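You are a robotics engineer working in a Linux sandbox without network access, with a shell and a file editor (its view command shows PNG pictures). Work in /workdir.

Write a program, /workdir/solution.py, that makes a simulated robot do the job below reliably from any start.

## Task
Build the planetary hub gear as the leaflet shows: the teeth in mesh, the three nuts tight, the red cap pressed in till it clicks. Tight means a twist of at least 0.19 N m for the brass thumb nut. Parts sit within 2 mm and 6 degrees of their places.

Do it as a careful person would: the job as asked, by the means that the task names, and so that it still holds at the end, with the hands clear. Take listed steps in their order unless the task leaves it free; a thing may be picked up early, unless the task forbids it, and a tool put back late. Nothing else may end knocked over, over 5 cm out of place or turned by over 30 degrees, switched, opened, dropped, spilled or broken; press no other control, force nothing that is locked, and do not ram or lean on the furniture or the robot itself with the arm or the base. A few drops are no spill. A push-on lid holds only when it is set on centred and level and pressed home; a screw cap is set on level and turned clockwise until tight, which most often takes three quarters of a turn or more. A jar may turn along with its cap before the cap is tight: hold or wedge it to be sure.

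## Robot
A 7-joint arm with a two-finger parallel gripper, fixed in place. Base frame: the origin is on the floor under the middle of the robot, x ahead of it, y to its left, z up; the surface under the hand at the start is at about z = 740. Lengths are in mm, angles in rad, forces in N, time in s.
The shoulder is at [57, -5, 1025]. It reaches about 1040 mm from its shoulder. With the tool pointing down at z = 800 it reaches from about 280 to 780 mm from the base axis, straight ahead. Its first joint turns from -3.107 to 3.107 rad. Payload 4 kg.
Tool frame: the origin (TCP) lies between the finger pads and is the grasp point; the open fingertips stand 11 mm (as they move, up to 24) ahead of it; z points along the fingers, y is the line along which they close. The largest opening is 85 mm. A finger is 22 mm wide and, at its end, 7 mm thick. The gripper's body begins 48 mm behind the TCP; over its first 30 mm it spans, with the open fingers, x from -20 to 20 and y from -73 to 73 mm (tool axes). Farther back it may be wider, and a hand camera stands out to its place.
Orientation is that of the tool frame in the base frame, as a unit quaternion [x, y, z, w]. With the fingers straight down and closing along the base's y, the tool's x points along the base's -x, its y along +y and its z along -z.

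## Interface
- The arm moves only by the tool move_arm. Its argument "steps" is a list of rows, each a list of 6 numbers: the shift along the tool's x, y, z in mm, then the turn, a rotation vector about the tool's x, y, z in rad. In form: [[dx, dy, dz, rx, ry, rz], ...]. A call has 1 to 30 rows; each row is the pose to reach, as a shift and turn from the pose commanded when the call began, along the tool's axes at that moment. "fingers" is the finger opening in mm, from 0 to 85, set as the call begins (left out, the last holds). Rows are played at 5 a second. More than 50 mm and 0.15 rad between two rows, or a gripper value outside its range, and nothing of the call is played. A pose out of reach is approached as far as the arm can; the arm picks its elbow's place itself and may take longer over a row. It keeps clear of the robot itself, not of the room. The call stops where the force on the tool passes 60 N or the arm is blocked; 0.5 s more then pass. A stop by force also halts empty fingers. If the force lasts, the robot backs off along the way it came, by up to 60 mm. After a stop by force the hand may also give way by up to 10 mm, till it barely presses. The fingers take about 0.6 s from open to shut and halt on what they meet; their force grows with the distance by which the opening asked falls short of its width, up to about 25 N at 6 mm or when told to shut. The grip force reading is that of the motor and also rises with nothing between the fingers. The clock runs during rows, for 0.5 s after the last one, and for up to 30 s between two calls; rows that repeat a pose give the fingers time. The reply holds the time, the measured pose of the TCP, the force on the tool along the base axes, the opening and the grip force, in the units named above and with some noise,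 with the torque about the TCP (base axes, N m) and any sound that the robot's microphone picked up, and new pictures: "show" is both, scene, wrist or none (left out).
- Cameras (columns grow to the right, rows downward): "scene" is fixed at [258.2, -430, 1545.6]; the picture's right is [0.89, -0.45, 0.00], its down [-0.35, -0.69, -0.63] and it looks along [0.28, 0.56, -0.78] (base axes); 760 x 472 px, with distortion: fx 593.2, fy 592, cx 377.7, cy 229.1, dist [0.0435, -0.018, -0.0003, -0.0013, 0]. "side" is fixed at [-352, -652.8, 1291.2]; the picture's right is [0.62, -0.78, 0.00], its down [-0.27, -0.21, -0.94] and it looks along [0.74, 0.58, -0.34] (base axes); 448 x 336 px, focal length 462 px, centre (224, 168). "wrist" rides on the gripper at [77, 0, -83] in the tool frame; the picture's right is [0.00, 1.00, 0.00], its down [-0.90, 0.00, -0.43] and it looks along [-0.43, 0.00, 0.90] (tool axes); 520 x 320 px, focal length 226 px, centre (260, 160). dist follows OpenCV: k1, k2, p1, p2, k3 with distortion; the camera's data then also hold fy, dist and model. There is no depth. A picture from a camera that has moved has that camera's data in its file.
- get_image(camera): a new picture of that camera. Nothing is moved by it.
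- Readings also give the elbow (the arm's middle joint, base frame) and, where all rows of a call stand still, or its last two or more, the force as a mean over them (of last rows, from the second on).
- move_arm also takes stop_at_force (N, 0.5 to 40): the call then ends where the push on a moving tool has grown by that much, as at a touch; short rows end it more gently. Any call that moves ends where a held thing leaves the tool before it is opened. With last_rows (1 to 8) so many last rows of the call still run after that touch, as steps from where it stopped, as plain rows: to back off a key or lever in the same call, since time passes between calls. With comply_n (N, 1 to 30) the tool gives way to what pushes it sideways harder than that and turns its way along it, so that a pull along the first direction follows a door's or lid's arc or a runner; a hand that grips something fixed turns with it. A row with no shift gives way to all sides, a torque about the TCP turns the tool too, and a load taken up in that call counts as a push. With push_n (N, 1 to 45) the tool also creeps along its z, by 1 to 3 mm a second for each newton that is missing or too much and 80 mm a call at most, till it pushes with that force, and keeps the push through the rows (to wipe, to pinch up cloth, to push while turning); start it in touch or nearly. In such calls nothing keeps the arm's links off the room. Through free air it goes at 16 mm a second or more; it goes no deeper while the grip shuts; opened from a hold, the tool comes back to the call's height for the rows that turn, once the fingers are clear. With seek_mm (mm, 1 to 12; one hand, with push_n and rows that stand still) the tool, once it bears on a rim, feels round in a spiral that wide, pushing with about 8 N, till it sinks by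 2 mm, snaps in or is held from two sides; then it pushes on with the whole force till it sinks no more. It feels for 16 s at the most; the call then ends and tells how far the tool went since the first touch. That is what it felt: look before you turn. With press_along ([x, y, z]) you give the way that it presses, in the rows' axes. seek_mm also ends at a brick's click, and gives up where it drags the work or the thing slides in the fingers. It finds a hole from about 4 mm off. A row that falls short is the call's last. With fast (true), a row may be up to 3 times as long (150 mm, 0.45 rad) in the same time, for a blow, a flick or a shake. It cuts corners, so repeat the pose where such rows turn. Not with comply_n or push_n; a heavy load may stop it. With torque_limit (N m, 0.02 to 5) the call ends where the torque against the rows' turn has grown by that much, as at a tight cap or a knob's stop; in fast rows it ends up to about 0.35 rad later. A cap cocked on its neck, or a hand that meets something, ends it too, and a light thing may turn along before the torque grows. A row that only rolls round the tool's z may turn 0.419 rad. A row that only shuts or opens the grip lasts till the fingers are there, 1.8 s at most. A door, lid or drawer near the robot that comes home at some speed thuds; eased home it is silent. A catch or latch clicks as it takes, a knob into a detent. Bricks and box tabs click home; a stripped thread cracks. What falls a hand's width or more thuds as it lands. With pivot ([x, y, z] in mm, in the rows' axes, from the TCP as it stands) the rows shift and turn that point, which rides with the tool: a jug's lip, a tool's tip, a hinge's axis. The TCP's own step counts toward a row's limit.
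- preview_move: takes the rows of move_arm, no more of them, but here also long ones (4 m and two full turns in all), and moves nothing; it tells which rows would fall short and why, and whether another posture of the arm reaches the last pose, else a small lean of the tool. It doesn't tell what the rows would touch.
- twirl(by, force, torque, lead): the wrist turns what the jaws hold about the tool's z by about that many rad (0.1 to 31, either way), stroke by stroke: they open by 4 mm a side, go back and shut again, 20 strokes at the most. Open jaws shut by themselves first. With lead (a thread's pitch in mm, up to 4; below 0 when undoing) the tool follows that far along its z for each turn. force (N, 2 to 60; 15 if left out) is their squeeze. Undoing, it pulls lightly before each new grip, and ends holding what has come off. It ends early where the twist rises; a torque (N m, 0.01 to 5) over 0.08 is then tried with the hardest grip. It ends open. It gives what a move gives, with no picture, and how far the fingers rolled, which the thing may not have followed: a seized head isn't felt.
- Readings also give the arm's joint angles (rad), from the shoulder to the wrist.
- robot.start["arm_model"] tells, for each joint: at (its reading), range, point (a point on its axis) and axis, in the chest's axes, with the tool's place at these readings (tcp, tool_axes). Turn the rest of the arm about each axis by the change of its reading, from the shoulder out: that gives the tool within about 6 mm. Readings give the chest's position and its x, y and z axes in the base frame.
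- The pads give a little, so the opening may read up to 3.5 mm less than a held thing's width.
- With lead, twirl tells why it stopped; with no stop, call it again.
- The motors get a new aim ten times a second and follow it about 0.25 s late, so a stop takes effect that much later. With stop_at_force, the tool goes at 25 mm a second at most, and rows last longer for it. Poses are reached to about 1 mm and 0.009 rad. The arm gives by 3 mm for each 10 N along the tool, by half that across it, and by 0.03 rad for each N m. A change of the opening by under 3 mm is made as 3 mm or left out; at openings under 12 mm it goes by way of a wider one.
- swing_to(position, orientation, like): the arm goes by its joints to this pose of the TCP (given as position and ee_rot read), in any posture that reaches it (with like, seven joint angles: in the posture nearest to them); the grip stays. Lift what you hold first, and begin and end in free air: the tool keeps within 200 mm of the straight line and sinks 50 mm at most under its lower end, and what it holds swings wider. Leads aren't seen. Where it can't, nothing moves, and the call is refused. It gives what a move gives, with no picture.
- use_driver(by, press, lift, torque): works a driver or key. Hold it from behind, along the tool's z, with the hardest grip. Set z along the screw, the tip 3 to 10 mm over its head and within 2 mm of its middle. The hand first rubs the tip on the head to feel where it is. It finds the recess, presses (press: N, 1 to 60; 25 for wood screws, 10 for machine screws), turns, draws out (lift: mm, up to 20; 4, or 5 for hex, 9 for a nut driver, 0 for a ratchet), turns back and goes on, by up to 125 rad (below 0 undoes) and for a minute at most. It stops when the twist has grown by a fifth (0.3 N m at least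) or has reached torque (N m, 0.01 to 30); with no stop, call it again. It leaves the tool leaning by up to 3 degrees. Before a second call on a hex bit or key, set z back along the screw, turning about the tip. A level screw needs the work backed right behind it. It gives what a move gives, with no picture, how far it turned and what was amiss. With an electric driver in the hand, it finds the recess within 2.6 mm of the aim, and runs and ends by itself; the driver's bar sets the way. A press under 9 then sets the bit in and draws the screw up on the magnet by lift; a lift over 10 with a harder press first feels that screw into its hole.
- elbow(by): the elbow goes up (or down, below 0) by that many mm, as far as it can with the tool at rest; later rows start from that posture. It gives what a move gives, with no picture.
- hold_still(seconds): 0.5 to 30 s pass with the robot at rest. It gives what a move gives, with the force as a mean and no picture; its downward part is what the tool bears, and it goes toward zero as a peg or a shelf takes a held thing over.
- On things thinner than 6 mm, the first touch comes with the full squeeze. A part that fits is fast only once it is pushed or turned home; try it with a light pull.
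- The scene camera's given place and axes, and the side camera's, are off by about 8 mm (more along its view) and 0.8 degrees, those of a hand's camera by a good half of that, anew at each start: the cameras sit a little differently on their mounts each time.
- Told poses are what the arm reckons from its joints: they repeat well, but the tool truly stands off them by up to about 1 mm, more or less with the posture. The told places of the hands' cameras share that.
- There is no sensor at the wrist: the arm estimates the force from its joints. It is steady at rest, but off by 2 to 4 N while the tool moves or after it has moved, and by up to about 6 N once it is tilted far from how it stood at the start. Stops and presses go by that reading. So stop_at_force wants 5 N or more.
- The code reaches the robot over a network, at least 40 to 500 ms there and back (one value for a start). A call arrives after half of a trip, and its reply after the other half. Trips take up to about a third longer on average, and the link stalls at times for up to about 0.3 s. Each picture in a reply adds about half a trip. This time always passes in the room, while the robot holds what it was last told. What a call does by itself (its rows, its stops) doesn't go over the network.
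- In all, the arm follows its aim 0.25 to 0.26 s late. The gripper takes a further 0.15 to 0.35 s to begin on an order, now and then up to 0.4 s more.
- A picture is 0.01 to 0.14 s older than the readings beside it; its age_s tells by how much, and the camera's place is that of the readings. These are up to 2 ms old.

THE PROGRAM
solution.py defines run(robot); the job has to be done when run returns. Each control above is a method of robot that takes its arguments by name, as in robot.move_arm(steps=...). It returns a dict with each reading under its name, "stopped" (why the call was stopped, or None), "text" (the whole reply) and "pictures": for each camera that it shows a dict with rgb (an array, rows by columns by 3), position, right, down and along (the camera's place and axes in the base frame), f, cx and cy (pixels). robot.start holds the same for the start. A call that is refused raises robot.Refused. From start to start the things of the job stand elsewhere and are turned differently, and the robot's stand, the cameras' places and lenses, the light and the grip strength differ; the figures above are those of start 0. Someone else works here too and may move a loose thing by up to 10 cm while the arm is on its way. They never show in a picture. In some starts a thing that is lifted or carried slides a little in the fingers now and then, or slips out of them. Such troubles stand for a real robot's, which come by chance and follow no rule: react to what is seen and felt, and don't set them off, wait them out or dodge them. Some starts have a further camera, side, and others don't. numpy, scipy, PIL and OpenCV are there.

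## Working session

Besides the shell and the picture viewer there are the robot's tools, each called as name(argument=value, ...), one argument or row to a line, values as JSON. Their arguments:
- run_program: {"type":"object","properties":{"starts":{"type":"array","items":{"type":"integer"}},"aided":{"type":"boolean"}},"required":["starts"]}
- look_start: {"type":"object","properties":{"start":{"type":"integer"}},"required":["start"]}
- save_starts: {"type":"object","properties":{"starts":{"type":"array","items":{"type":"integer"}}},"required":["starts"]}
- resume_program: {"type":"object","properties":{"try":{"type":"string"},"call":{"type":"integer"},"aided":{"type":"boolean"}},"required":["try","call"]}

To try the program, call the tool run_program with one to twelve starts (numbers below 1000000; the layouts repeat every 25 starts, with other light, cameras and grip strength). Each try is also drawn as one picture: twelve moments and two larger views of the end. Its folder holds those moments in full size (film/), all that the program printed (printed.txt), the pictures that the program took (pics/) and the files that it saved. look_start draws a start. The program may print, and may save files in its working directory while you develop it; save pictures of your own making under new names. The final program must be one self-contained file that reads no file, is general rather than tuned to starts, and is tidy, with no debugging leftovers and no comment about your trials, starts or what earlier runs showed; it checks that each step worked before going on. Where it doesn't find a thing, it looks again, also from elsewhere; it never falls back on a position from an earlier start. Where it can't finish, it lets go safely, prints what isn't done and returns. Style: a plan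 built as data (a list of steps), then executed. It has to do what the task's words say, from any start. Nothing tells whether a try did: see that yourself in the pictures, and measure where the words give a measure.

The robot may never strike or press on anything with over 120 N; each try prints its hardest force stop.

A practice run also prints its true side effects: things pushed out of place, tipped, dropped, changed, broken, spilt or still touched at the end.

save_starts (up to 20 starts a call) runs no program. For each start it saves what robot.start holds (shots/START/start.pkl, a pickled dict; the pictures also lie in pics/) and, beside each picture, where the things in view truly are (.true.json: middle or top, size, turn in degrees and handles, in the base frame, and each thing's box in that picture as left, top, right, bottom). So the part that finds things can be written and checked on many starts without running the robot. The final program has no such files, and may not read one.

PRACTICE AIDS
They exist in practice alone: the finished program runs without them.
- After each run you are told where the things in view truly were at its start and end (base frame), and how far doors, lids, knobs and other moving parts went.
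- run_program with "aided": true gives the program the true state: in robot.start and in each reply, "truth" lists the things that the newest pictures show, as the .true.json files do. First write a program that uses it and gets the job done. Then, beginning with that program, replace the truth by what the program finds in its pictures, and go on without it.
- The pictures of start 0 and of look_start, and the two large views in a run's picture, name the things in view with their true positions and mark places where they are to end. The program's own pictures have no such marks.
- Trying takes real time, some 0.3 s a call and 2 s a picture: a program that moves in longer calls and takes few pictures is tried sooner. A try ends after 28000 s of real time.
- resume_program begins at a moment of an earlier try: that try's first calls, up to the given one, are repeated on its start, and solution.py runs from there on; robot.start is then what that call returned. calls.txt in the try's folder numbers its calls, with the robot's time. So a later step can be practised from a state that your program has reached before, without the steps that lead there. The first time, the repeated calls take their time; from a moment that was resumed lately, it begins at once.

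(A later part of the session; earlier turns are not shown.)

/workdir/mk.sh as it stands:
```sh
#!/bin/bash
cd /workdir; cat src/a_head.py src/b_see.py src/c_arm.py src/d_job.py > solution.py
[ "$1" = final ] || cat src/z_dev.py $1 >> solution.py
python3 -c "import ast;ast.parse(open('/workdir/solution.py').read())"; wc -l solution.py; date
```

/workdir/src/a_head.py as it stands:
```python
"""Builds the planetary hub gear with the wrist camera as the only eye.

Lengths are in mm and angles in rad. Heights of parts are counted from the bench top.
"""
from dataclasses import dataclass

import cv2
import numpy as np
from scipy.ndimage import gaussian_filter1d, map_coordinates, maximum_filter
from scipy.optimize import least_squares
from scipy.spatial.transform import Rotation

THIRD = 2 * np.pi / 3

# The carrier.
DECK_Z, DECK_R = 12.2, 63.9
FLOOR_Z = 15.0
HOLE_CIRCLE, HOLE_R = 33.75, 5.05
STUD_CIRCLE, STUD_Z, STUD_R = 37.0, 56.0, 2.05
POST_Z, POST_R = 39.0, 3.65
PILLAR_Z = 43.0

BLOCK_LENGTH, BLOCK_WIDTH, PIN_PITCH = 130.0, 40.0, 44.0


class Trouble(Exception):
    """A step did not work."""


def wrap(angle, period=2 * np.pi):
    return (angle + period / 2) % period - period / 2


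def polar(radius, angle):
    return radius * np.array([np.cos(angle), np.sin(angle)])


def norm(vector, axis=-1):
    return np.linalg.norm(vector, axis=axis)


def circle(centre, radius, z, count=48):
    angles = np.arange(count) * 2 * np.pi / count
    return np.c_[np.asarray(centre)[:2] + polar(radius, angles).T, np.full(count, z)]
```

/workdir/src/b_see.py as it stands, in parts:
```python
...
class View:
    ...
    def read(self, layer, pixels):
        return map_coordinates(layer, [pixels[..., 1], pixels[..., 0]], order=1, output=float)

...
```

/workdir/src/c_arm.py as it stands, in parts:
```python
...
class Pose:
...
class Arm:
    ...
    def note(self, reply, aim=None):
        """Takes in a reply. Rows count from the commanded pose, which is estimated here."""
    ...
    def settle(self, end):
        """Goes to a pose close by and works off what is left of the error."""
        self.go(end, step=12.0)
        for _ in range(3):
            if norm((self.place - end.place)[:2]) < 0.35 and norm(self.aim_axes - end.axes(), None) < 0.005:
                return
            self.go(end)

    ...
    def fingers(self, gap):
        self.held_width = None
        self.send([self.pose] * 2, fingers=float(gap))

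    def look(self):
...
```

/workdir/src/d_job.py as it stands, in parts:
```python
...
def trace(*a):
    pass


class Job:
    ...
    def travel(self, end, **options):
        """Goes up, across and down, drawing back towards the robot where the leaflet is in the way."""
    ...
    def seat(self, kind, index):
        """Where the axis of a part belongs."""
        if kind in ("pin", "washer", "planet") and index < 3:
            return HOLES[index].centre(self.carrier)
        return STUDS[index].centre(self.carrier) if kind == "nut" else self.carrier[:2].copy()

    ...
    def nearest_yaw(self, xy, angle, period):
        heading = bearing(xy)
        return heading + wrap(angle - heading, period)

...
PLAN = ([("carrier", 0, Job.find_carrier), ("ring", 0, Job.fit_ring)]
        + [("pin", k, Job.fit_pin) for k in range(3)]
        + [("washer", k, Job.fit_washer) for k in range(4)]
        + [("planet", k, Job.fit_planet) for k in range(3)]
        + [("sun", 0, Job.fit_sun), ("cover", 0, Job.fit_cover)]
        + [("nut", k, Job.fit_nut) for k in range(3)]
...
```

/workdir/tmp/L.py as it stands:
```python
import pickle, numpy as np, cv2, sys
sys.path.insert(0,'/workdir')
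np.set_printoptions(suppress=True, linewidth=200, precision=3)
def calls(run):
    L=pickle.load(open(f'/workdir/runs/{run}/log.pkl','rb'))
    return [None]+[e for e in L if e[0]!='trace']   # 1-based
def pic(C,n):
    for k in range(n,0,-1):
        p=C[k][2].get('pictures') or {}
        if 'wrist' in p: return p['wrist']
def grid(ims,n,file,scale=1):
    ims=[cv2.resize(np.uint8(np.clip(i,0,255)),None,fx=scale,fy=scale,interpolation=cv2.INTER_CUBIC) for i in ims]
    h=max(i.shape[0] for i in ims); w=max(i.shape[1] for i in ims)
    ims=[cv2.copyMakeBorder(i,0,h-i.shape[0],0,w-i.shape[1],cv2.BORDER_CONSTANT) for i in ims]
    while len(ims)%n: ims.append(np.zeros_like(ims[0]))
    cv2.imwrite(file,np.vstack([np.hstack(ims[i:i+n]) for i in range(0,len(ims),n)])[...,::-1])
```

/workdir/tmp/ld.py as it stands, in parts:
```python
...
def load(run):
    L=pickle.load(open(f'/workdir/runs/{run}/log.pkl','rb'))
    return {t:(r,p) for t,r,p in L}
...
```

```bash
cd /workdir; cut -c1-270 runs/008_start0/trace.txt
```

```text
[5] at t 1103.0 yaw 0.244 q7 -0.026 xyz [484.9 105.6 826.8] T [-0.04, 0.47, 0.08] F [3.4, 0.3, -0.5] gap 31.7 0.1  [('planet', -166.0), ('brass ', -173.0), ('brass ', -163.0), ('brass ', 8.0)]
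[6] look t 1103.8 yaw 0.244 q7 -0.031 xyz [484.4 107.  826.7] T [-0.07, 0.32, 0.05] F [2.8, 1.3, -0.8] gap 31.7 0.0  [('planet', -166.0), ('brass ', -173.0), ('brass ', -163.0), ('brass ', 8.0)]
[7] shut t 1104.9 yaw 0.244 q7 -0.019 xyz [483.9 105.4 826.9] T [0.17, 0.25, 0.06] F [-0.2, 0.3, -0.1] gap 24.7 24.9  [('planet', -166.0), ('brass ', -173.0), ('brass ', -163.0), ('brass ', 8.0)]
[8] tw t 1105.9 yaw 0.214 q7 -0.047 xyz [484.3 105.6 826.9] T [0.16, -0.02, 0.21] F [0.3, -1.3, -1.8] gap 24.7 24.9  [('planet', -166.0), ('brass ', -173.0), ('brass ', -163.0), ('brass ', 8.0)]
[9] tw t 1106.9 yaw 0.176 q7 -0.077 xyz [484.4 105.6 826.9] T [0.12, -0.07, 0.18] F [0.9, -1.1, -0.6] gap 24.7 25.1  [('planet', -166.0), ('brass ', -173.0), ('brass ', -163.0), ('brass ', 8.0)]
[10] tw t 1107.9 yaw 0.134 q7 -0.108 xyz [484.3 105.6 826.9] T [0.2, -0.02, 0.13] F [-0.2, -0.6, 0.5] gap 24.7 24.3  [('planet', -166.0), ('brass ', -173.0), ('brass ', -163.0), ('brass ', 8.0)]
[11] tw t 1108.9 yaw 0.09 q7 -0.141 xyz [484.4 105.6 826.8] T [0.06, 0.02, 0.07] F [0.4, 0.3, -0.6] gap 24.7 24.0  [('planet', -166.0), ('brass ', -173.0), ('brass ', -163.0), ('brass ', 8.0)]
[12] tw t 1109.9 yaw 0.058 q7 -0.168 xyz [484.3 105.6 826.8] T [0.0, 0.1, 0.13] F [1.7, 0.2, -0.5] gap 24.7 24.7  [('planet', -166.0), ('brass ', -174.0), ('brass ', -163.0), ('brass ', 8.0)]
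[13] tw t 1110.9 yaw 0.008 q7 -0.204 xyz [484.4 105.6 826.8] T [0.14, 0.12, 0.01] F [1.4, -0.7, 0.1] gap 24.7 25.0  [('planet', -166.0), ('brass ', -174.0), ('brass ', -163.0), ('brass ', 8.0)]
[14] tw t 1111.9 yaw -0.026 q7 -0.23 xyz [484.4 105.6 826.8] T [0.05, 0.08, 0.01] F [0.7, -0.4, 0.2] gap 24.7 24.6  [('planet', -166.0), ('brass ', -174.0), ('brass ', -163.0), ('brass ', 8.0)]
[15] tw t 1112.9 yaw -0.07 q7 -0.264 xyz [484.4 105.6 826.8] T [0.19, 0.41, 0.01] F [3.4, 0.7, -0.1] gap 24.4 25.6  [('planet', -166.0), ('brass ', -174.0), ('brass ', -163.0), ('brass ', 8.0)]
[16] look t 1113.7 yaw -0.07 q7 -0.276 xyz [484.3 105.8 826.8] T [0.33, 0.18, -0.15] F [1.4, 0.5, -0.6] gap 24.4 24.8  [('planet', -166.0), ('brass ', -174.0), ('brass ', -163.0), ('brass ', 8.0)]
[17] open t 1115.2 yaw -0.07 q7 -0.276 xyz [484.3 105.7 826.8] T [0.17, 0.17, -0.02] F [1.4, 0.3, -0.6] gap 31.7 0.0  [('planet', -166.0), ('brass ', -174.0), ('brass ', -163.0), ('brass ', 8.0)]
[18] up t 1116.1 yaw -0.07 q7 -0.264 xyz [484.7 105.8 838.8] T [0.13, 0.26, -0.19] F [1.7, 0.2, -1.5] gap 31.7 0.1  [('planet', -166.0), ('brass ', -174.0), ('brass ', -163.0), ('brass ', 8.0)]
[19] back t 1118.9 yaw 2.53 q7 1.405 xyz [484.5 105.3 838.5] T [0.1, 0.1, -0.01] F [1.7, 0.2, -1.2] gap 31.7 0.0  [('planet', -166.0), ('brass ', -174.0), ('brass ', -163.0), ('brass ', 8.0)]
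[20] fwd t 1123.3 yaw -2.469 q7 -1.852 xyz [484.6 105.8 838.3] T [-0.08, 0.2, 0.01] F [1.7, 0.4, -1.6] gap 31.7 0.0  [('planet', -166.0), ('brass ', -174.0), ('brass ', -163.0), ('brass ', 8.0)]
[20] refused row 1 steps farther than a row can; nothing moved
[21] fastback t 1127.8 yaw 2.532 q7 1.429 xyz [484.9 106.  838.8] T [0.08, -0.12, 0.02] F [0.4, -0.2, -1.2] gap 31.7 0.0  [('planet', -166.0), ('brass ', -174.0), ('brass ', -163.0), ('brass ', 8.0)]
[22] fwd-limit t 1132.1 yaw -2.469 q7 -1.854 xyz [484.5 106.2 838.3] T [0.11, 0.01, -0.06] F [1.0, -0.6, -0.7] gap 31.7 0.0  [('planet', -166.0), ('brass ', -174.0), ('brass ', -163.0), ('brass ', 8.0)]
```

```bash
cd /workdir && cat > tmp/dev_nut.py <<'E'

def _exp(robot):
    job = Job(robot); arm = job.arm
    arm.mount = np.array([-1.8,-1.276,8.947,-0.009,-0.004,0.003]); job.floor = 739.8
    job.carrier = np.array([511.0,131.7,0.773])
    job.built = [(n,i) for n,i,_ in PLAN[:-1]]
    def tr(tag):
        r = arm.reply
        tt = [t.get('yaw') for t in (r.get('truth') or []) if 'nut' in t['name'] or 'planet carrier' in t['name']]
        trace(tag, 't', r['t'], 'yaw', round(arm.pose.yaw,3), 'xyz', arm.place, 'T', r['ft_torque'], 'gap', r['finger_gap'], r['gripper_force'], (r['stopped'] or '')[:90], tt)
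    def roll(by, step, **kw):
        n = int(np.ceil(abs(by)/step - 1e-6))
        rows = [[0,0,0,0,0,by*(k+1)/n] for k in range(n)]
        arm.note(robot.move_arm(steps=rows, **kw))
    def series(tag, n, by):
        out = []
        for k in range(n):
            if by: roll(by, by)
            else: arm.note(robot.hold_still(seconds=0.5))
            out.append(arm.reply['ft_torque'][2])
        trace(tag, np.round(np.mean(out),3), out); tr(tag)
    xy = job.seat("nut", 2); out = job.carrier[2] + 2*THIRD + THIRD/2
    h = job.nearest_yaw(xy, out, np.pi) + 0.25
    job.travel(Pose(np.r_[xy, job.floor+63+24+15], h), fingers=32)
    arm.settle(Pose(np.r_[xy, job.floor+63+24], h)); arm.look(); tr('at')
    series('rest', 6, 0)
    series('free', 10, 0.05)
    for z in (63, 53):
        arm.fingers(32)
        arm.settle(Pose(np.r_[xy, job.floor+z+24], h))
        series('rest', 3, 0)
        arm.fingers(0)
        series('grip%d' % z, 10, 0.05)
        series('held', 4, 0)
        arm.note(robot.move_arm(steps=[[0]*6]*2, fingers=32))
        series('opened', 4, 0)
    arm.settle(Pose(np.r_[xy, job.floor+63+24], h))
    arm.note(robot.twirl(by=1.5, force=60, torque=0.6, lead=1.0)); trace(arm.reply['text'][-200:]); tr('twirl')
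_run = _exp
E
./mk.sh tmp/dev_nut.py
```

```text
1075 solution.py
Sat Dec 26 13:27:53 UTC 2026
```

resume_program(
  try="006_start0",
  call=353,
  aided=true,
)

```text
start 0: the program ran to its end; ended at 1180 s after 77 calls; force stops 0; side effects: none; picture: runs/009_start0/film.png
truly, at the start (base frame, mm): planet carrier middle [511.0, 132.0, 768.0], turned -166.0 degrees; black ring gear middle [698.0, 246.0, 749.0], turned 121.0 degrees; planet pin middle [528.0, 345.0, 766.0], turned -94.0 degrees; planet gear middle [641.0, -91.0, 752.0], turned 18.0 degrees; planet pin middle [526.0, 301.0, 766.0], turned -94.0 degrees; planet gear middle [396.0, -101.0, 752.0], turned 76.0 degrees; planet pin middle [523.0, 258.0, 766.0], turned -94.0 degrees; planet gear middle [749.0, 79.0, 752.0], turned -56.0 degrees; bronze thrust washer middle [552.0, -5.0, 756.0], turned -97.0 degrees; bronze thrust washer middle [547.0, -51.0, 756.0], turned -97.0 degrees; bronze thrust washer middle [541.0, -96.0, 756.0], turned -97.0 degrees; bronze thrust washer middle [535.0, -142.0, 756.0], turned -97.0 degrees; sun gear middle [460.0, -47.0, 752.0], turned -65.0 degrees; blue carrier cover middle [538.0, 534.0, 749.0], turned 93.0 degrees; brass thumb nut middle [366.0, 42.0, 751.0], turned -156.0 degrees; brass thumb nut middle [611.0, -243.0, 751.0], turned -176.0 degrees
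truly, at the end (base frame, mm): planet carrier middle [511.0, 132.0, 768.0], turned -166.0 degrees; black ring gear middle [511.0, 132.0, 761.0], turned 113.0 degrees; planet pin middle [520.0, 99.0, 765.0], turned -25.0 degrees; planet pin middle [479.0, 141.0, 765.0], turned -143.0 degrees; planet gear middle [479.0, 141.0, 769.0], turned 80.0 degrees; planet pin middle [535.0, 155.0, 765.0], turned -79.0 degrees; planet gear middle [520.0, 99.0, 769.0], turned -14.0 degrees; blue carrier cover middle [512.0, 132.0, 791.0], turned 74.0 degrees; brass thumb nut middle [485.0, 106.0, 799.0], turned -173.0 degrees; brass thumb nut middle [547.0, 122.0, 799.0], turned -165.0 degrees; brass thumb nut middle [502.0, 167.0, 799.0], turned 8.0 degrees; red hub cap middle [758.0, -101.0, 749.0], turned 172.0 degrees; pin block middle [526.0, 301.0, 749.0], turned -94.0 degrees; washer board middle [544.0, -73.0, 747.0], turned -97.0 degrees; hub gear leaflet middle [918.0, 121.0, 873.0], turned -92.0 degrees
[]
```

```bash
cd /workdir; cut -c1-270 runs/009_start0/trace.txt
```

```text
[6] at t 1103.3 yaw -0.024 xyz [547.  121.8 826.6] T [-0.07, 0.02, -0.05] gap 31.7 0.1  [-166.0, -173.0, -163.0, 8.0]
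[12] rest -0.04 [-0.04, -0.03, -0.04, -0.04, -0.05, -0.04]
[12] rest t 1109.9 yaw -0.026 xyz [547.  121.8 826.7] T [-0.08, 0.02, -0.04] gap 31.7 0.1  [-166.0, -173.0, -163.0, 8.0]
[22] free -0.026 [-0.1, 0.04, -0.07, -0.02, 0.01, 0.09, -0.1, -0.04, -0.07, 0.0]
[22] free t 1117.9 yaw -0.524 xyz [546.7 121.9 826.8] T [0.25, 0.15, 0.0] gap 31.7 0.0  [-166.0, -173.0, -163.0, 8.0]
[27] rest -0.117 [-0.11, -0.12, -0.12]
[27] rest t 1123.6 yaw -0.028 xyz [546.7 121.8 826.9] T [0.04, 0.03, -0.12] gap 31.7 0.1  [-166.0, -173.0, -163.0, 8.0]
[38] grip63 0.094 [0.3, 0.25, 0.1, 0.13, 0.06, 0.08, -0.06, -0.1, 0.13, 0.05]
[38] grip63 t 1132.6 yaw -0.516 xyz [546.6 121.8 826.9] T [0.23, 0.14, 0.05] gap 23.9 24.9  [-166.0, -173.0, -164.0, 8.0]
[42] held -0.02 [0.01, -0.09, -0.04, 0.04]
[42] held t 1137.0 yaw -0.518 xyz [546.6 121.8 826.9] T [0.16, 0.15, 0.04] gap 24.4 24.0  [-166.0, -173.0, -164.0, 8.0]
[47] opened -0.102 [-0.1, -0.09, -0.11, -0.11]
[47] opened t 1142.6 yaw -0.526 xyz [546.6 121.8 826.9] T [0.19, 0.08, -0.11] gap 31.7 0.1  [-166.0, -173.0, -164.0, 8.0]
[52] rest -0.07 [-0.07, -0.08, -0.06]
[52] rest t 1148.3 yaw -0.024 xyz [546.8 121.8 816.9] T [-0.04, 0.16, -0.06] gap 31.7 0.0  [-166.0, -173.0, -164.0, 8.0]
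[63] grip53 0.15 [0.36, 0.24, 0.06, 0.17, 0.17, 0.22, 0.07, 0.1, -0.02, 0.13]
[63] grip53 t 1157.9 yaw -0.509 xyz [546.5 121.9 816.9] T [0.02, -0.06, 0.13] gap 23.9 24.3  [-166.0, -173.0, -165.0, 8.0]
[67] held 0.055 [0.09, 0.06, -0.02, 0.09]
[67] held t 1162.3 yaw -0.52 xyz [546.5 121.9 816.8] T [-0.03, -0.02, 0.09] gap 23.9 24.5  [-166.0, -173.0, -165.0, 8.0]
[72] opened -0.042 [-0.04, -0.04, -0.05, -0.04]
[72] opened t 1168.0 yaw -0.52 xyz [546.5 121.9 816.9] T [0.08, -0.04, -0.04] gap 32.0 0.1  [-166.0, -173.0, -165.0, 8.0]
[77] 23, 0.442, 1.625, -0.37, 0.88, -1.461] | elbow: [307.0, 132.9, 1339.0] | chest position: [0.0, 0.0, 1024.8] | chest axes: [[1.0, 0.0, 0.0], [0.0, 1.0, 0.0], [0.0, 0.0, 1.0]] | fingers rolled: 1.501 | strokes: 2
[77] twirl t 1179.8 yaw -1.528 xyz [546.9 121.5 827. ] T [-0.13, -0.02, -0.11] gap 37.7 0.1  [-166.0, -173.0, -165.0, 8.0]
```

```bash
cd /workdir && grep -n -A7 "STEP pin 2" runs/006_start16/trace.txt | cut -c1-150; python3 - <<'E'
import sys; sys.path.insert(0,'tmp')
from L import *
for run in ('005_start16','006_start16'):
    C=calls(run)
    tr=open(f'runs/{run}/trace.txt').read().split('\n')
    i=[k for k,l in enumerate(tr) if 'STEP pin 2' in l][0]
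    a=int(tr[i][1:].split(']')[0])
    for n in range(a,a+19):
        r=C[n][2]
        pins=[(t['centre'],t['tilt']) for t in r.get('truth',[]) if 'pin' in t['name'] and 'block' not in t['name']]
        if run[2]=='6' or 'show' in C[n][1]: print(n,r['t'],r['position'],r['finger_gap'],[p for p in pins if abs(p[0][2]-765)>0.5], 'show' in C[n][1])
import json,glob
for s in range(20):
    T={}
    for f in glob.glob(f'shots/{s}/pics/*.true.json'):
        d=json.load(open(f))
        for t in (d if isinstance(d,list) else d['things']): T[t['name']]=t
    c=T['planet carrier']; x,y=c['centre'][:2]
    st=[np.hypot(x-60+37*np.cos(np.radians(c['yaw']+150+120*k)),y+37*np.sin(np.radians(c['yaw']+150+120*k))) for k in range(3)]
    print(s,x,y,round(np.hypot(x-60,y)),np.round(max(st)),end=' | ')
E
```

```text
23:[84] STEP pin 2
24-[86] measure pin [627.82 369.58   0.  ] [ 2.  -8.4] 1.0 1.0
25-[93] grip pin [ 0.6  -0.21 52.7 ] 10.1 32.5 [0.7, -1.3, 2.1] 0.01 0.0
26-[96] inhand pin [1.78 1.98 0.  ] 0.0 0.57 1
27-[96] carrier [-0.24   0.015  0.002] 0.94
28-[102] lowered pin True 13.4 [-0.45  0.34] [0.5, -0.5, 0.8]
29-[104] STEP washer 0
30-[106] measure washer [575.14 -60.08   0.  ] [-4.8 -4. ] 1.0 1.0
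112 178.0 [584.2, 339.7, 831.1] 19.6 [([628.0, 370.0, 766.0], 0)] True
121 191.3 [536.0, 134.5, 856.8] 10.1 [([536.0, 135.0, 826.0], 0)] True
128 202.7 [519.3, -60.3, 800.1] 35.6 [] True
84 135.4 [511.0, 121.3, 828.0] 15.7 [([628.0, 370.0, 766.0], 0)] False
85 137.8 [579.0, 348.4, 831.5] 19.6 [([628.0, 370.0, 766.0], 0)] False
86 138.5 [579.2, 346.7, 831.0] 19.6 [([628.0, 370.0, 766.0], 0)] True
87 139.6 [627.4, 369.5, 830.9] 19.6 [([628.0, 370.0, 766.0], 0)] False
88 140.5 [628.0, 368.9, 815.3] 19.6 [([628.0, 370.0, 766.0], 0)] False
89 141.3 [628.6, 369.9, 816.0] 19.6 [([628.0, 370.0, 766.0], 0)] False
90 142.0 [627.4, 370.1, 815.1] 19.6 [([628.0, 370.0, 766.0], 0)] False
91 142.8 [627.6, 369.7, 815.6] 19.6 [([628.0, 370.0, 766.0], 0)] False
92 144.7 [627.6, 368.9, 796.1] 19.6 [([628.0, 370.0, 766.0], 0)] False
93 145.7 [628.2, 369.6, 797.5] 10.1 [([628.0, 370.0, 766.0], 0)] False
94 147.1 [627.5, 369.6, 813.0] 10.1 [([627.0, 370.0, 781.0], 0)] False
95 151.2 [536.0, 134.4, 857.1] 10.1 [([536.0, 135.0, 825.0], 0)] False
96 152.0 [535.8, 134.2, 855.9] 10.1 [([536.0, 135.0, 824.0], 0)] True
97 153.0 [553.8, 82.8, 856.7] 10.1 [([554.0, 84.0, 825.0], 0)] False
98 154.4 [553.7, 83.1, 809.9] 10.1 [([554.0, 84.0, 779.0], 0)] False
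99 155.1 [553.2, 82.7, 809.8] 10.1 [([553.0, 84.0, 778.0], 0)] False
100 155.9 [554.2, 82.1, 810.2] 10.1 [([554.0, 83.0, 779.0], 0)] False
101 156.6 [554.1, 82.0, 810.2] 10.1 [([554.0, 83.0, 779.0], 0)] False
102 158.5 [553.2, 82.8, 808.5] 10.1 [([553.0, 83.0, 777.0], 0)] False
0 511.0 132.0 470 502.0 | 1 658.0 232.0 641 669.0 | 2 454.0 164.0 427 461.0 | 3 663.0 237.0 648 684.0 | 4 602.0 274.0 607 638.0 | 5 609.0 121.0 562 597.0 | 6 612.0 189.0 583 610.0 | 7 663.0 339.0 692 724.0 | 8 582.0 243.0 576 607.0 | 9 575.0 103.0 525 549.0 | 10 591.0 172.0 558 584.0 | 11 544.0 213.0 529 549.0 | 12 465.0 318.0 515 551.0 | 13 730.0 192.0 697 734.0 | 14 474.0 315.0 520 551.0 | 15 470.0 221.0 466 490.0 | 16 543.0 114.0 496 530.0 | 17 605.0 170.0 571 596.0 | 18 690.0 292.0 694 730.0 | 19 697.0 155.0 656 689.0 | 
```

```bash
cd /workdir && python3 - <<'E'
import sys; sys.path.insert(0,'tmp')
from L import *
from scipy.spatial.transform import Rotation as R
C=calls('006_start16')
P=None
for n in range(56,112):
    m,kw,r=C[n]
    pos=np.array(r['position']); A=R.from_quat(r['ee_rot'])
    if P is None or m!='move_arm' or r['stopped']:
        P,Q=pos.copy(),A; print(n,'reset',(r['stopped'] or '')[:20],pos); continue
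    k,row=kw['steps']; row=np.array(row)
    d=Q.apply(row[:3]); P=P+d; Q=Q*R.from_rotvec(row[3:])
    print(n,k,'move',d.round(1),'err',(pos-P).round(1),((A*Q.inv()).as_rotvec()*1000).round(0),np.array(r['joint angles']),'F' if 'fingers' in kw else '', 'S' if 'stop_at_force' in kw else '')
E
```

```text
56 reset  [604.6 285.  831.1]
57 2 move [ -0.3   0.1 -15.7] err [-0.4 -0.8  0.2] [ 0. -0. -5.] [ 0.293  0.977 -0.417  1.124  0.384  1.114 -0.22 ]  
58 1 move [ 0.   0.4 -0.1] err [-0.4 -0.9  0.8] [ 0. -1. -6.] [ 0.293  0.977 -0.417  1.126  0.384  1.114 -0.22 ]  
59 1 move [ 0.   0.3 -0.3] err [-0.  -0.3 -0. ] [ 0. -1. -7.] [ 0.295  0.981 -0.417  1.121  0.384  1.114 -0.22 ]  
60 1 move [-0.2 -0.2  0.3] err [ 0.1 -0.3 -0.2] [ 0. -1. -8.] [ 0.295  0.979 -0.417  1.122  0.384  1.114 -0.22 ]  
61 7 move [ -0.2  -0.1 -18.8] err [-0.2 -0.9 -0.1] [-0.  1. -0.] [ 0.295  1.002 -0.41   1.14   0.391  1.075 -0.218]  S
62 2 move [0.1 0.2 0. ] err [ 0.2 -0.5  1.1] [-0. -0. -7.] [ 0.297  1.002 -0.408  1.136  0.389  1.079 -0.225] F 
63 4 move [-0.2 -0.1 15.4] err [-0.7 -0.7  0.7] [-0. -0. -9.] [ 0.297  0.979 -0.412  1.129  0.38   1.105 -0.22 ]  
64 8 move [ -73.1 -187.4   43.8] err [-1.9 -0.8 -0. ] [ 2. -4. -4.] [-0.147  0.684 -0.557  1.662  0.433  0.918  0.271]  
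65 1 move [0.1 0.3 0.3] err [-1.2 -0.1 -0.2] [ 2. -5. -3.] [-0.145  0.684 -0.555  1.658  0.433  0.92   0.269]  
66 2 move [36.  40.7  0.1] err [-1.5 -0.3 -0.6] [-1.  2. -3.] [-0.04   0.77  -0.538  1.478  0.429  1.019  0.241]  
67 4 move [  0.   -0.1 -45.6] err [-1.1 -0.2 -0.4] [ 1. -3. -1.] [-0.024  0.829 -0.501  1.527  0.464  0.904  0.213]  
68 reset stopped in row 17: t [565.8 139.6 796.7]
69 2 move [0. 0. 0.] err [0. 0. 0.] [-1. -1. -0.] [-0.016  0.848 -0.489  1.536  0.475  0.874  0.206] F 
70 4 move [ 0. -0. 21.] err [-0.6 -0.6 -0.2] [-1. -1. -2.] [-0.024  0.817 -0.503  1.524  0.456  0.918  0.22 ]  
71 6 move [  0.9 167.9  13.9] err [ 0.5 -0.2 -0.6] [-0.  6. -8.] [ 0.351  0.911 -0.396  1.21   0.347  1.091 -0.23 ] F 
72 1 move [-0.3 -0.1  0.2] err [ 1.2 -0.5 -0.2] [  1.   7. -11.] [ 0.349  0.909 -0.396  1.211  0.347  1.089 -0.229]  
73 2 move [48.2 21.   0.1] err [ 0.2 -1.1 -0.5] [-4.  4. -4.] [ 0.387  1.026 -0.382  0.941  0.349  1.23  -0.166]  
74 2 move [  0.4   0.2 -15.9] err [ 0.7 -0.8 -0.4] [-5. -1. -2.] [ 0.387  1.044 -0.375  0.958  0.353  1.194 -0.169]  
75 7 move [ -0.1  -0.  -19.1] err [ 0.7 -0.8 -0.1] [-2.  4. -0.] [ 0.375  1.073 -0.398  0.965  0.375  1.168 -0.18 ]  S
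76 2 move [-0.1 -0.  -0.2] err [ 0.7 -0.8  0.3] [-1.  5.  1.] [ 0.375  1.072 -0.398  0.965  0.375  1.168 -0.18 ] F 
77 4 move [-0.1 -0.1 15.7] err [ 0.8 -0.8 -0.1] [-3. -0. -7.] [ 0.379  1.047 -0.394  0.965  0.372  1.185 -0.188]  
78 9 move [-158.4 -196.2   43.7] err [-0.5 -0.7  0. ] [-0.  4. -5.] [ 0.12   0.52  -0.274  1.876  0.192  0.77  -0.705]  
79 1 move [0.3 0.3 0.4] err [ 0.   0.  -0.3] [ 1.  5. -6.] [ 0.124  0.524 -0.274  1.874  0.192  0.771 -0.707]  
80 2 move [ 54.  -11.4   0.6] err [-0.1 -0.4  0. ] [ 2.  8. -6.] [ 0.084  0.606 -0.262  1.705  0.192  0.859 -0.634]  
81 4 move [  0.3  -0.1 -46.1] err [-0.6 -0.5  0. ] [-1. -0. -7.] [ 0.112  0.677 -0.229  1.758  0.222  0.726 -0.663]  
82 reset stopped in row 8: th [510.5 121.  806.9]
83 2 move [0. 0. 0.] err [0.1 0.  0. ] [ 4. 10.  0.] [ 0.106  0.689 -0.23   1.751  0.216  0.728 -0.654] F 
84 4 move [-0.2  0.1 21. ] err [0.7 0.2 0.1] [5. 8. 0.] [ 0.099  0.653 -0.241  1.733  0.202  0.78  -0.644]  
85 9 move [ 69.2 226.3   3.1] err [-0.5  1.   0.5] [1. 6. 1.] [ 0.424  0.977 -0.389  1.056  0.353  1.168 -0.202] F 
86 1 move [ 0.5 -0.5 -0. ] err [-0.9 -0.2  0.1] [1. 7. 2.] [ 0.422  0.977 -0.389  1.059  0.353  1.166 -0.201]  
87 2 move [48.2 22.5  0.5] err [-0.9  0.2 -0.5] [-1.  8.  3.] [ 0.464  1.121 -0.375  0.721  0.346  1.344 -0.124]  
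88 2 move [  0.3   0.  -15.6] err [-0.6 -0.5 -0.5] [-3.  6.  4.] [ 0.463  1.134 -0.37   0.744  0.349  1.307 -0.129]  
89 1 move [-0.1  0.3  0.1] err [0.1 0.2 0.1] [-3.  4.  4.] [ 0.464  1.136 -0.37   0.738  0.349  1.311 -0.129]  
90 1 move [-0.4 -0.2 -0.3] err [-0.7  0.6 -0.5] [3. 1. 5.] [ 0.461  1.129 -0.372  0.756  0.347  1.293 -0.133]  
91 1 move [ 0.2 -0.3  0.2] err [-0.7  0.4 -0.2] [6. 7. 6.] [ 0.461  1.136 -0.374  0.74   0.346  1.309 -0.126]  
92 7 move [  0.2  -0.1 -19. ] err [-0.9 -0.3 -0.7] [7. 8. 6.] [ 0.459  1.154 -0.368  0.764  0.347  1.267 -0.131]  S
93 2 move [0.1 0.3 0.2] err [-0.5  0.1  0.5] [ 8. 10.  7.] [ 0.461  1.155 -0.367  0.757  0.347  1.272 -0.131] F 
94 4 move [-0.3  0.1 15.5] err [-0.8  0.   0.5] [6. 2. 8.] [ 0.464  1.133 -0.365  0.756  0.347  1.292 -0.133]  
95 18 move [ -92.7 -234.6   44.4] err [ 0.4 -0.6  0.2] [-2.  7.  6.] [ 0.276  0.637 -0.002  1.609  0.01   0.899 -1.539]  
96 1 move [ 0.4 -0.2 -0.5] err [-0.2 -0.7 -0.5] [1. 4. 5.] [ 0.269  0.635 -0.005  1.616  0.005  0.887 -1.532]  
97 2 move [ 17.  -51.8   0.3] err [ 0.7 -0.3  0.1] [3. 4. 4.] [ 0.161  0.646 -0.002  1.592  0.     0.901 -1.417]  
98 4 move [  0.1  -0.3 -46.3] err [ 0.5  0.3 -0.4] [1. 0. 4.] [ 0.168  0.719  0.005  1.635 -0.003  0.784 -1.417]  
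99 1 move [-0.  -0.3  0.1] err [ 0.   0.2 -0.6] [ 5. 10.  4.] [ 0.161  0.723  0.     1.628 -0.007  0.796 -1.41 ]  
100 1 move [ 0.2 -0.1  0.2] err [ 0.8 -0.3 -0.4] [2. 4. 2.] [ 0.166  0.719  0.005  1.634 -0.003  0.785 -1.414]  
101 1 move [-0.3  0.2 -0.1] err [ 1.  -0.6 -0.3] [2. 4. 1.] [ 0.166  0.719  0.005  1.634 -0.003  0.785 -1.414]  
102 reset stopped in row 6: th [553.2  82.8 808.5]
103 2 move [0. 0. 0.] err [0. 0. 0.] [ 0. -1.  0.] [ 0.168  0.721  0.005  1.637 -0.003  0.782 -1.415] F 
104 4 move [ 0.  0. 21.] err [ 0.2 -0.4  0.5] [ 1. -2.  0.] [ 0.168  0.686  0.007  1.621 -0.005  0.833 -1.412]  
105 12 move [ -28.2 -135.3  -29.3] err [ 0.9  0.  -0.3] [3. 5. 4.] [-0.304  0.716 -0.29   1.744  0.281  0.73  -0.187] F 
106 1 move [-0.4 -0.1  0.2] err [ 1.1  0.1 -0.6] [4. 6. 3.] [-0.304  0.716 -0.288  1.744  0.281  0.728 -0.188]  
107 2 move [49.7 -7.6  0.5] err [ 1.3  0.1 -1.1] [5. 8. 4.] [-0.302  0.799 -0.305  1.555  0.291  0.838 -0.173]  
108 2 move [ -0.1  -0.  -15.9] err [ 1.1 -0.3 -1.1] [ 1. -0.  5.] [-0.293  0.819 -0.291  1.578  0.304  0.785 -0.185]  
109 1 move [-0.1  0.3  0.1] err [-0.1 -0.1 -0.7] [4. 5. 8.] [-0.295  0.82  -0.295  1.573  0.3    0.796 -0.182]  
110 1 move [ 0.6  0.  -0.1] err [ 1.1  0.5 -0.7] [ 5.  6. 10.] [-0.293  0.824 -0.295  1.566  0.3    0.799 -0.182]  
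111 1 move [-0.3 -0.3 -0. ] err [ 0.8 -0.2 -0.7] [2. 1. 5.] [-0.291  0.82  -0.29   1.573  0.3    0.789 -0.188]  
```

```bash
cd /workdir && python3 - <<'E'
import sys; sys.path.insert(0,'tmp')
from L import *
from scipy.spatial.transform import Rotation as R
for run,a,b in (('006_start9',237,245),('006_start16',293,299)):
  C=calls(run)
  for n in range(a,b):
    m,kw,r=C[n]
    pos=np.array(r['position']); A=R.from_quat(r['ee_rot']).as_matrix()
    w=pos-310*A[:,2]-[60,0,1025]
    print(n,kw['steps'][0],np.round(kw['steps'][1],2),pos,round(np.linalg.norm(w),1),np.array(r['joint angles']),r['contact_force'],r['stopped'], r['text'].split('\n')[-1][:80] if 'chest' not in r['text'].split('\n')[-1] else '')
C=calls('008_start0')
print([t for t in C[-1][2]['truth'] if t['name'][:4] in ('hub ','red ','wash','pin ')])
C=calls('007_start0')
print([t for t in C[-1][2]['truth'] if t['name'][:4] in ('hub ','red ','wash','pin ')]); print(C[28][2].keys(), C[28][2].get('heard'))
E
```

```text
237 1 [11.23  3.13  5.05  0.    0.   -0.  ] [660.8 545.9 831.4] 683.8 [ 0.621  1.154 -0.374  0.749  0.442  0.845 -0.185] [-0.9, -0.1, -0.5] None 
238 4 [-19.23   0.32  40.08   0.     0.    -0.  ] [661.6 545.2 787.3] 677.7 [ 0.623  1.199 -0.351  0.794  0.452  0.749 -0.208] [-0.1, -0.2, -0.5] None 
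239 1 [-0.01 -0.17 -0.09  0.   -0.   -0.  ] [661.2 545.6 787.9] 677.7 [ 0.614  1.199 -0.361  0.794  0.447  0.747 -0.194] [0.4, 0.5, -0.3] None 
240 5 [-6.67  0.15 13.69 -0.   -0.    0.  ] [661.1 545.4 772.2] 676.8 [ 0.618  1.22  -0.353  0.799  0.45   0.721 -0.201] [-0.8, -0.3, 0.9] None 
241 2 [ 0.12  0.07 -0.08 -0.   -0.    0.  ] [661.8 544.9 772.4] 676.8 [ 0.623  1.218 -0.342  0.799  0.454  0.723 -0.213] [-0.7, -1.1, 1.3] None 
242 4 [  6.97  -0.32 -14.43   0.    -0.    -0.  ] [660.9 546.  788.2] 679.1 [ 0.621  1.203 -0.354  0.782  0.445  0.761 -0.192] [-0.4, -0.6, -4.2] None 
243 1 [ -0.4    0.28 -33.62   0.     0.     0.  ] [649.2 533.9 815.9] 666.6 [ 0.607  1.122 -0.356  0.869  0.438  0.763 -0.206] [-0.7, -0.2, -4.8] None 
244 1 [ 2.71 -0.36 -1.54 -0.    0.01  0.  ] [652.2 536.4 822. ] 665.6 [ 0.607  1.115 -0.353  0.874  0.438  0.747 -0.215] [-0.7, -0.7, -4.0] None 
293 1 [-0.11 -0.18  0.09 -0.   -0.    0.  ] [770.1 430.7 787. ] 695.0 [ 0.51   1.236 -0.117  0.663  0.141  0.792 -0.052] [-0.1, 0.7, 0.2] None 
294 5 [-6.58 -0.09 13.51 -0.   -0.    0.  ] [769.5 430.7 771.4] 695.9 [ 0.515  1.26  -0.112  0.654  0.143  0.784 -0.056] [0.8, -0.2, 1.2] None 
295 2 [ 0.35  0.07 -0.14  0.    0.    0.  ] [770.1 430.7 772.4] 697.2 [ 0.513  1.262 -0.115  0.642  0.14   0.796 -0.058] [0.3, 0.1, 0.0] None 
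296 4 [  6.83  -0.1  -14.22   0.     0.    -0.  ] [770.  431.1 787.7] 698.8 [ 0.513  1.244 -0.115  0.632  0.138  0.826 -0.058] [0.4, -0.6, -5.1] None 
297 1 [ -0.45   0.15 -33.62   0.     0.    -0.  ] [757.6 423.  822.2] 684.0 [ 0.506  1.145 -0.119  0.752  0.141  0.796 -0.056] [0.6, -0.3, -2.0] None 
298 1 [-2.04 -0.28  3.74  0.   -0.    0.  ] [757.8 423.5 814.4] 684.6 [ 0.506  1.157 -0.117  0.749  0.138  0.791 -0.061] [0.4, 0.4, -3.3] None 
[{'name': 'red hub cap', 'centre': [758.0, -101.0, 749.0], 'size': [30.0, 30.0, 18.0], 'yaw': 172.0, 'tilt': 0, 'foot_top_z': [740.0, 758.0]}, {'name': 'washer board', 'centre': [544.0, -73.0, 747.0], 'size': [186.0, 56.0, 15.0], 'yaw': -97.0, 'tilt': 0, 'foot_top_z': [740.0, 755.0]}, {'name': 'pin block', 'centre': [526.0, 301.0, 749.0], 'size': [132.0, 38.0, 18.0], 'yaw': -94.0, 'tilt': 0, 'foot_top_z': [740.0, 758.0]}]
[]
dict_keys(['stopped', 'text', 't', 'position', 'ee_rot', 'contact_force', 'ft_torque', 'finger_gap', 'gripper_force', 'joint angles', 'elbow', "joints allow a turn about the tool's z of", 'chest position', 'chest axes', 'heard', 'stopped in row 8', 'truth', 'pictures']) snap
```

```bash
cd /workdir && python3 - <<'E'
import sys; sys.path.insert(0,'tmp')
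from L import *
from scipy.spatial.transform import Rotation as R
for run in ('006_start0','006_start9','006_start16'):
  C=calls(run)
  for l in open(f'runs/{run}/trace.txt'):
    if ' grip ' in l or 'inhand' in l or 'lowered' in l:
      n=int(l[1:].split(']')[0]); w=l.split(); kind=w[2]
      if kind not in('ring','cover'): continue
      r=C[n][2]; pos=np.array(r['position']); A=R.from_quat(r['ee_rot']).as_matrix()
      ts=[t for t in r['truth'] if kind in t['name']]
      if ts: t=ts[0]; print(run[9:],l.strip()[:60].ljust(60),(A.T@(t['centre']-pos)).round(1),t['tilt'],t['foot_top_z'],r['contact_force'])
E
```

```text
0 [44] grip ring [  0.19 -55.67  30.3 ] 12.5 25.2 [1.2, -1.0,  [  1.2 -56.7  20.9] 0 [740.0, 759.0] [1.2, -1.0, -0.6]
0 [47] inhand ring [ 4.54  3.45 -0.02] -1.0 0.55 0.27          [  2.3 -56.4  22.8] 2 [801.0, 824.0] [1.3, 0.8, -5.5]
0 [53] lowered ring True -0.1 [-0.81 -0.55] [-0.1, -0.4, -3.7] [  1.4 -56.2  20.4] 0 [752.0, 771.0] [-0.1, -0.4, -3.7]
0 [276] grip cover [ 0.4  -0.32 30.3 ] 34.8 24.6 [0.9, 0.2, -1 [-0.7  0.2 21.2] 0 [740.0, 758.0] [0.9, 0.2, -1.4]
0 [279] inhand cover [-1.37 -0.34 -0.  ] 0.4 0.82 1            [-0.8 -0.7 21.6] 0 [802.0, 821.0] [2.3, 0.7, -4.4]
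0 [285] lowered cover False -0.7 [ 0.64 -0.21] [0.5, -0.1, -1. [-0.2 -0.4 21.4] 0 [782.0, 800.0] [0.5, -0.1, -1.9]
9 [42] grip ring [ 0.06 55.2  29.75] 11.5 42.1 [-1.1, 1.2, 0.8 [-1.  55.  20.8] 0 [740.0, 759.0] [-1.1, 1.2, 0.8]
9 [45] inhand ring [-0.41 -1.02 -0.  ] -1.4 0.68 0.6           [-0.8 55.1 21.5] 1 [802.0, 823.0] [-0.8, -0.1, -4.1]
9 [51] lowered ring True 0.45 [0.12 0.35] [-0.2, -0.7, -2.2]   [-1.  55.4 20.9] 0 [752.0, 771.0] [-0.2, -0.7, -2.2]
9 [241] grip cover [-9.53  0.27 31.28] 35.6 41.8 [-0.7, -1.1,  [-5.  -0.3 23.6] 0 [740.0, 758.0] [-0.7, -1.1, 1.3]
16 [42] grip ring [ -0.01 -56.17  29.75] 12.4 33.0 [2.3, 0.9, 0 [  0.6 -55.3  21.2] 0 [740.0, 759.0] [2.3, 0.9, 0.4]
16 [45] inhand ring [1.63 3.74 0.01] 0.2 0.51 0.43              [  0.4 -55.9  21.5] 1 [801.0, 823.0] [0.3, 0.2, -3.7]
16 [51] lowered ring True 0.75 [0.04 0.08] [2.3, -1.7, -2.0]    [  0.6 -55.6  20.3] 0 [752.0, 771.0] [2.3, -1.7, -2.0]
16 [295] grip cover [-8.98  0.01 31.19] 34.7 32.8 [0.3, 0.1, 0. [-6.   0.1 23.1] 0 [740.0, 758.0] [0.3, 0.1, 0.0]
```

```bash
cd /workdir && python3 - <<'E'
import json,glob,numpy as np
R={'black ring gear':62,'planet gear':21,'sun gear':17,'blue carrier cover':47,'brass thumb nut':12.5,'planet pin':24,'bronze thrust washer':33,'red hub cap':15}
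for s in range(20):
    T={}
    for f in glob.glob(f'shots/{s}/pics/*.true.json'):
        d=json.load(open(f))
        for t in (d if isinstance(d,list) else d['things']): T[(t['name'],tuple(t['centre']))]=t
    c=[t for t in T.values() if t['name']=='planet carrier'][0]; p=np.array(c['centre'][:2]); h=np.arctan2(p[1],p[0]-60)
    g=sorted((round(np.linalg.norm(t['centre'][:2]-p)-70-R[t['name']]),t['name'][-6:],round((np.degrees(np.arctan2(*(t['centre'][:2]-p)[::-1])-h))%360)) for t in T.values() if t['name'] in R)
    lf=[(t['centre'],t['size'],t['yaw']) for t in T.values() if 'leaf' in t['name']]
    print(s,p,g[:3],lf)
E
```

```text
0 [511. 132.] [(33, 'et pin', 68), (40, 'washer', 270), (76, 'et pin', 69)] []
1 [658. 232.] [(66, 'g gear', 50), (81, 'et pin', 100), (88, 'mb nut', 164)] []
2 [454. 164.] [(70, 'et pin', 46), (113, 'et pin', 45), (116, 'washer', 292)] []
3 [663. 237.] [(43, 'g gear', 71), (64, 'et pin', 145), (79, 't gear', 255)] []
4 [602. 274.] [(39, 't gear', 50), (41, 'washer', 208), (77, 'et pin', 87)] []
5 [609. 121.] [(35, 'g gear', 64), (61, 'et pin', 138), (64, 't gear', 188)] []
6 [612. 189.] [(37, 'mb nut', 6), (48, 'g gear', 50), (74, 'et pin', 144)] []
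7 [663. 339.] [(30, 't gear', 250), (59, 'g gear', 40), (65, 'washer', 200)] []
8 [582. 243.] [(19, 'washer', 240), (59, 'mb nut', 159), (64, 'et pin', 120)] []
9 [575. 103.] [(37, 'et pin', 82), (53, 'washer', 248), (65, 'mb nut', 341)] []
10 [591. 172.] [(66, 'washer', 219), (69, 'et pin', 113), (72, 't gear', 265)] []
11 [544. 213.] [(24, 'washer', 243), (38, 'et pin', 90), (46, 'mb nut', 305)] []
12 [465. 318.] [(52, 'washer', 248), (90, 'et pin', 12), (96, 'washer', 244)] []
13 [730. 192.] [(45, 'washer', 252), (75, 'mb nut', 184), (88, 'washer', 246)] []
14 [474. 315.] [(36, 'washer', 254), (66, 't gear', 225), (77, 'et pin', 44)] []
15 [470. 221.] [(43, 'washer', 275), (49, 'et pin', 43), (60, 't gear', 351)] []
16 [543. 114.] [(29, 'washer', 271), (74, 'washer', 267), (88, 'et pin', 57)] []
17 [605. 170.] [(56, 'et pin', 98), (64, 'n gear', 313), (64, 't gear', 22)] []
18 [690. 292.] [(29, 'g gear', 77), (58, 't gear', 210), (78, 'washer', 179)] []
19 [697. 155.] [(39, 'n gear', 249), (72, 'et pin', 154), (72, 'g gear', 71)] []
```

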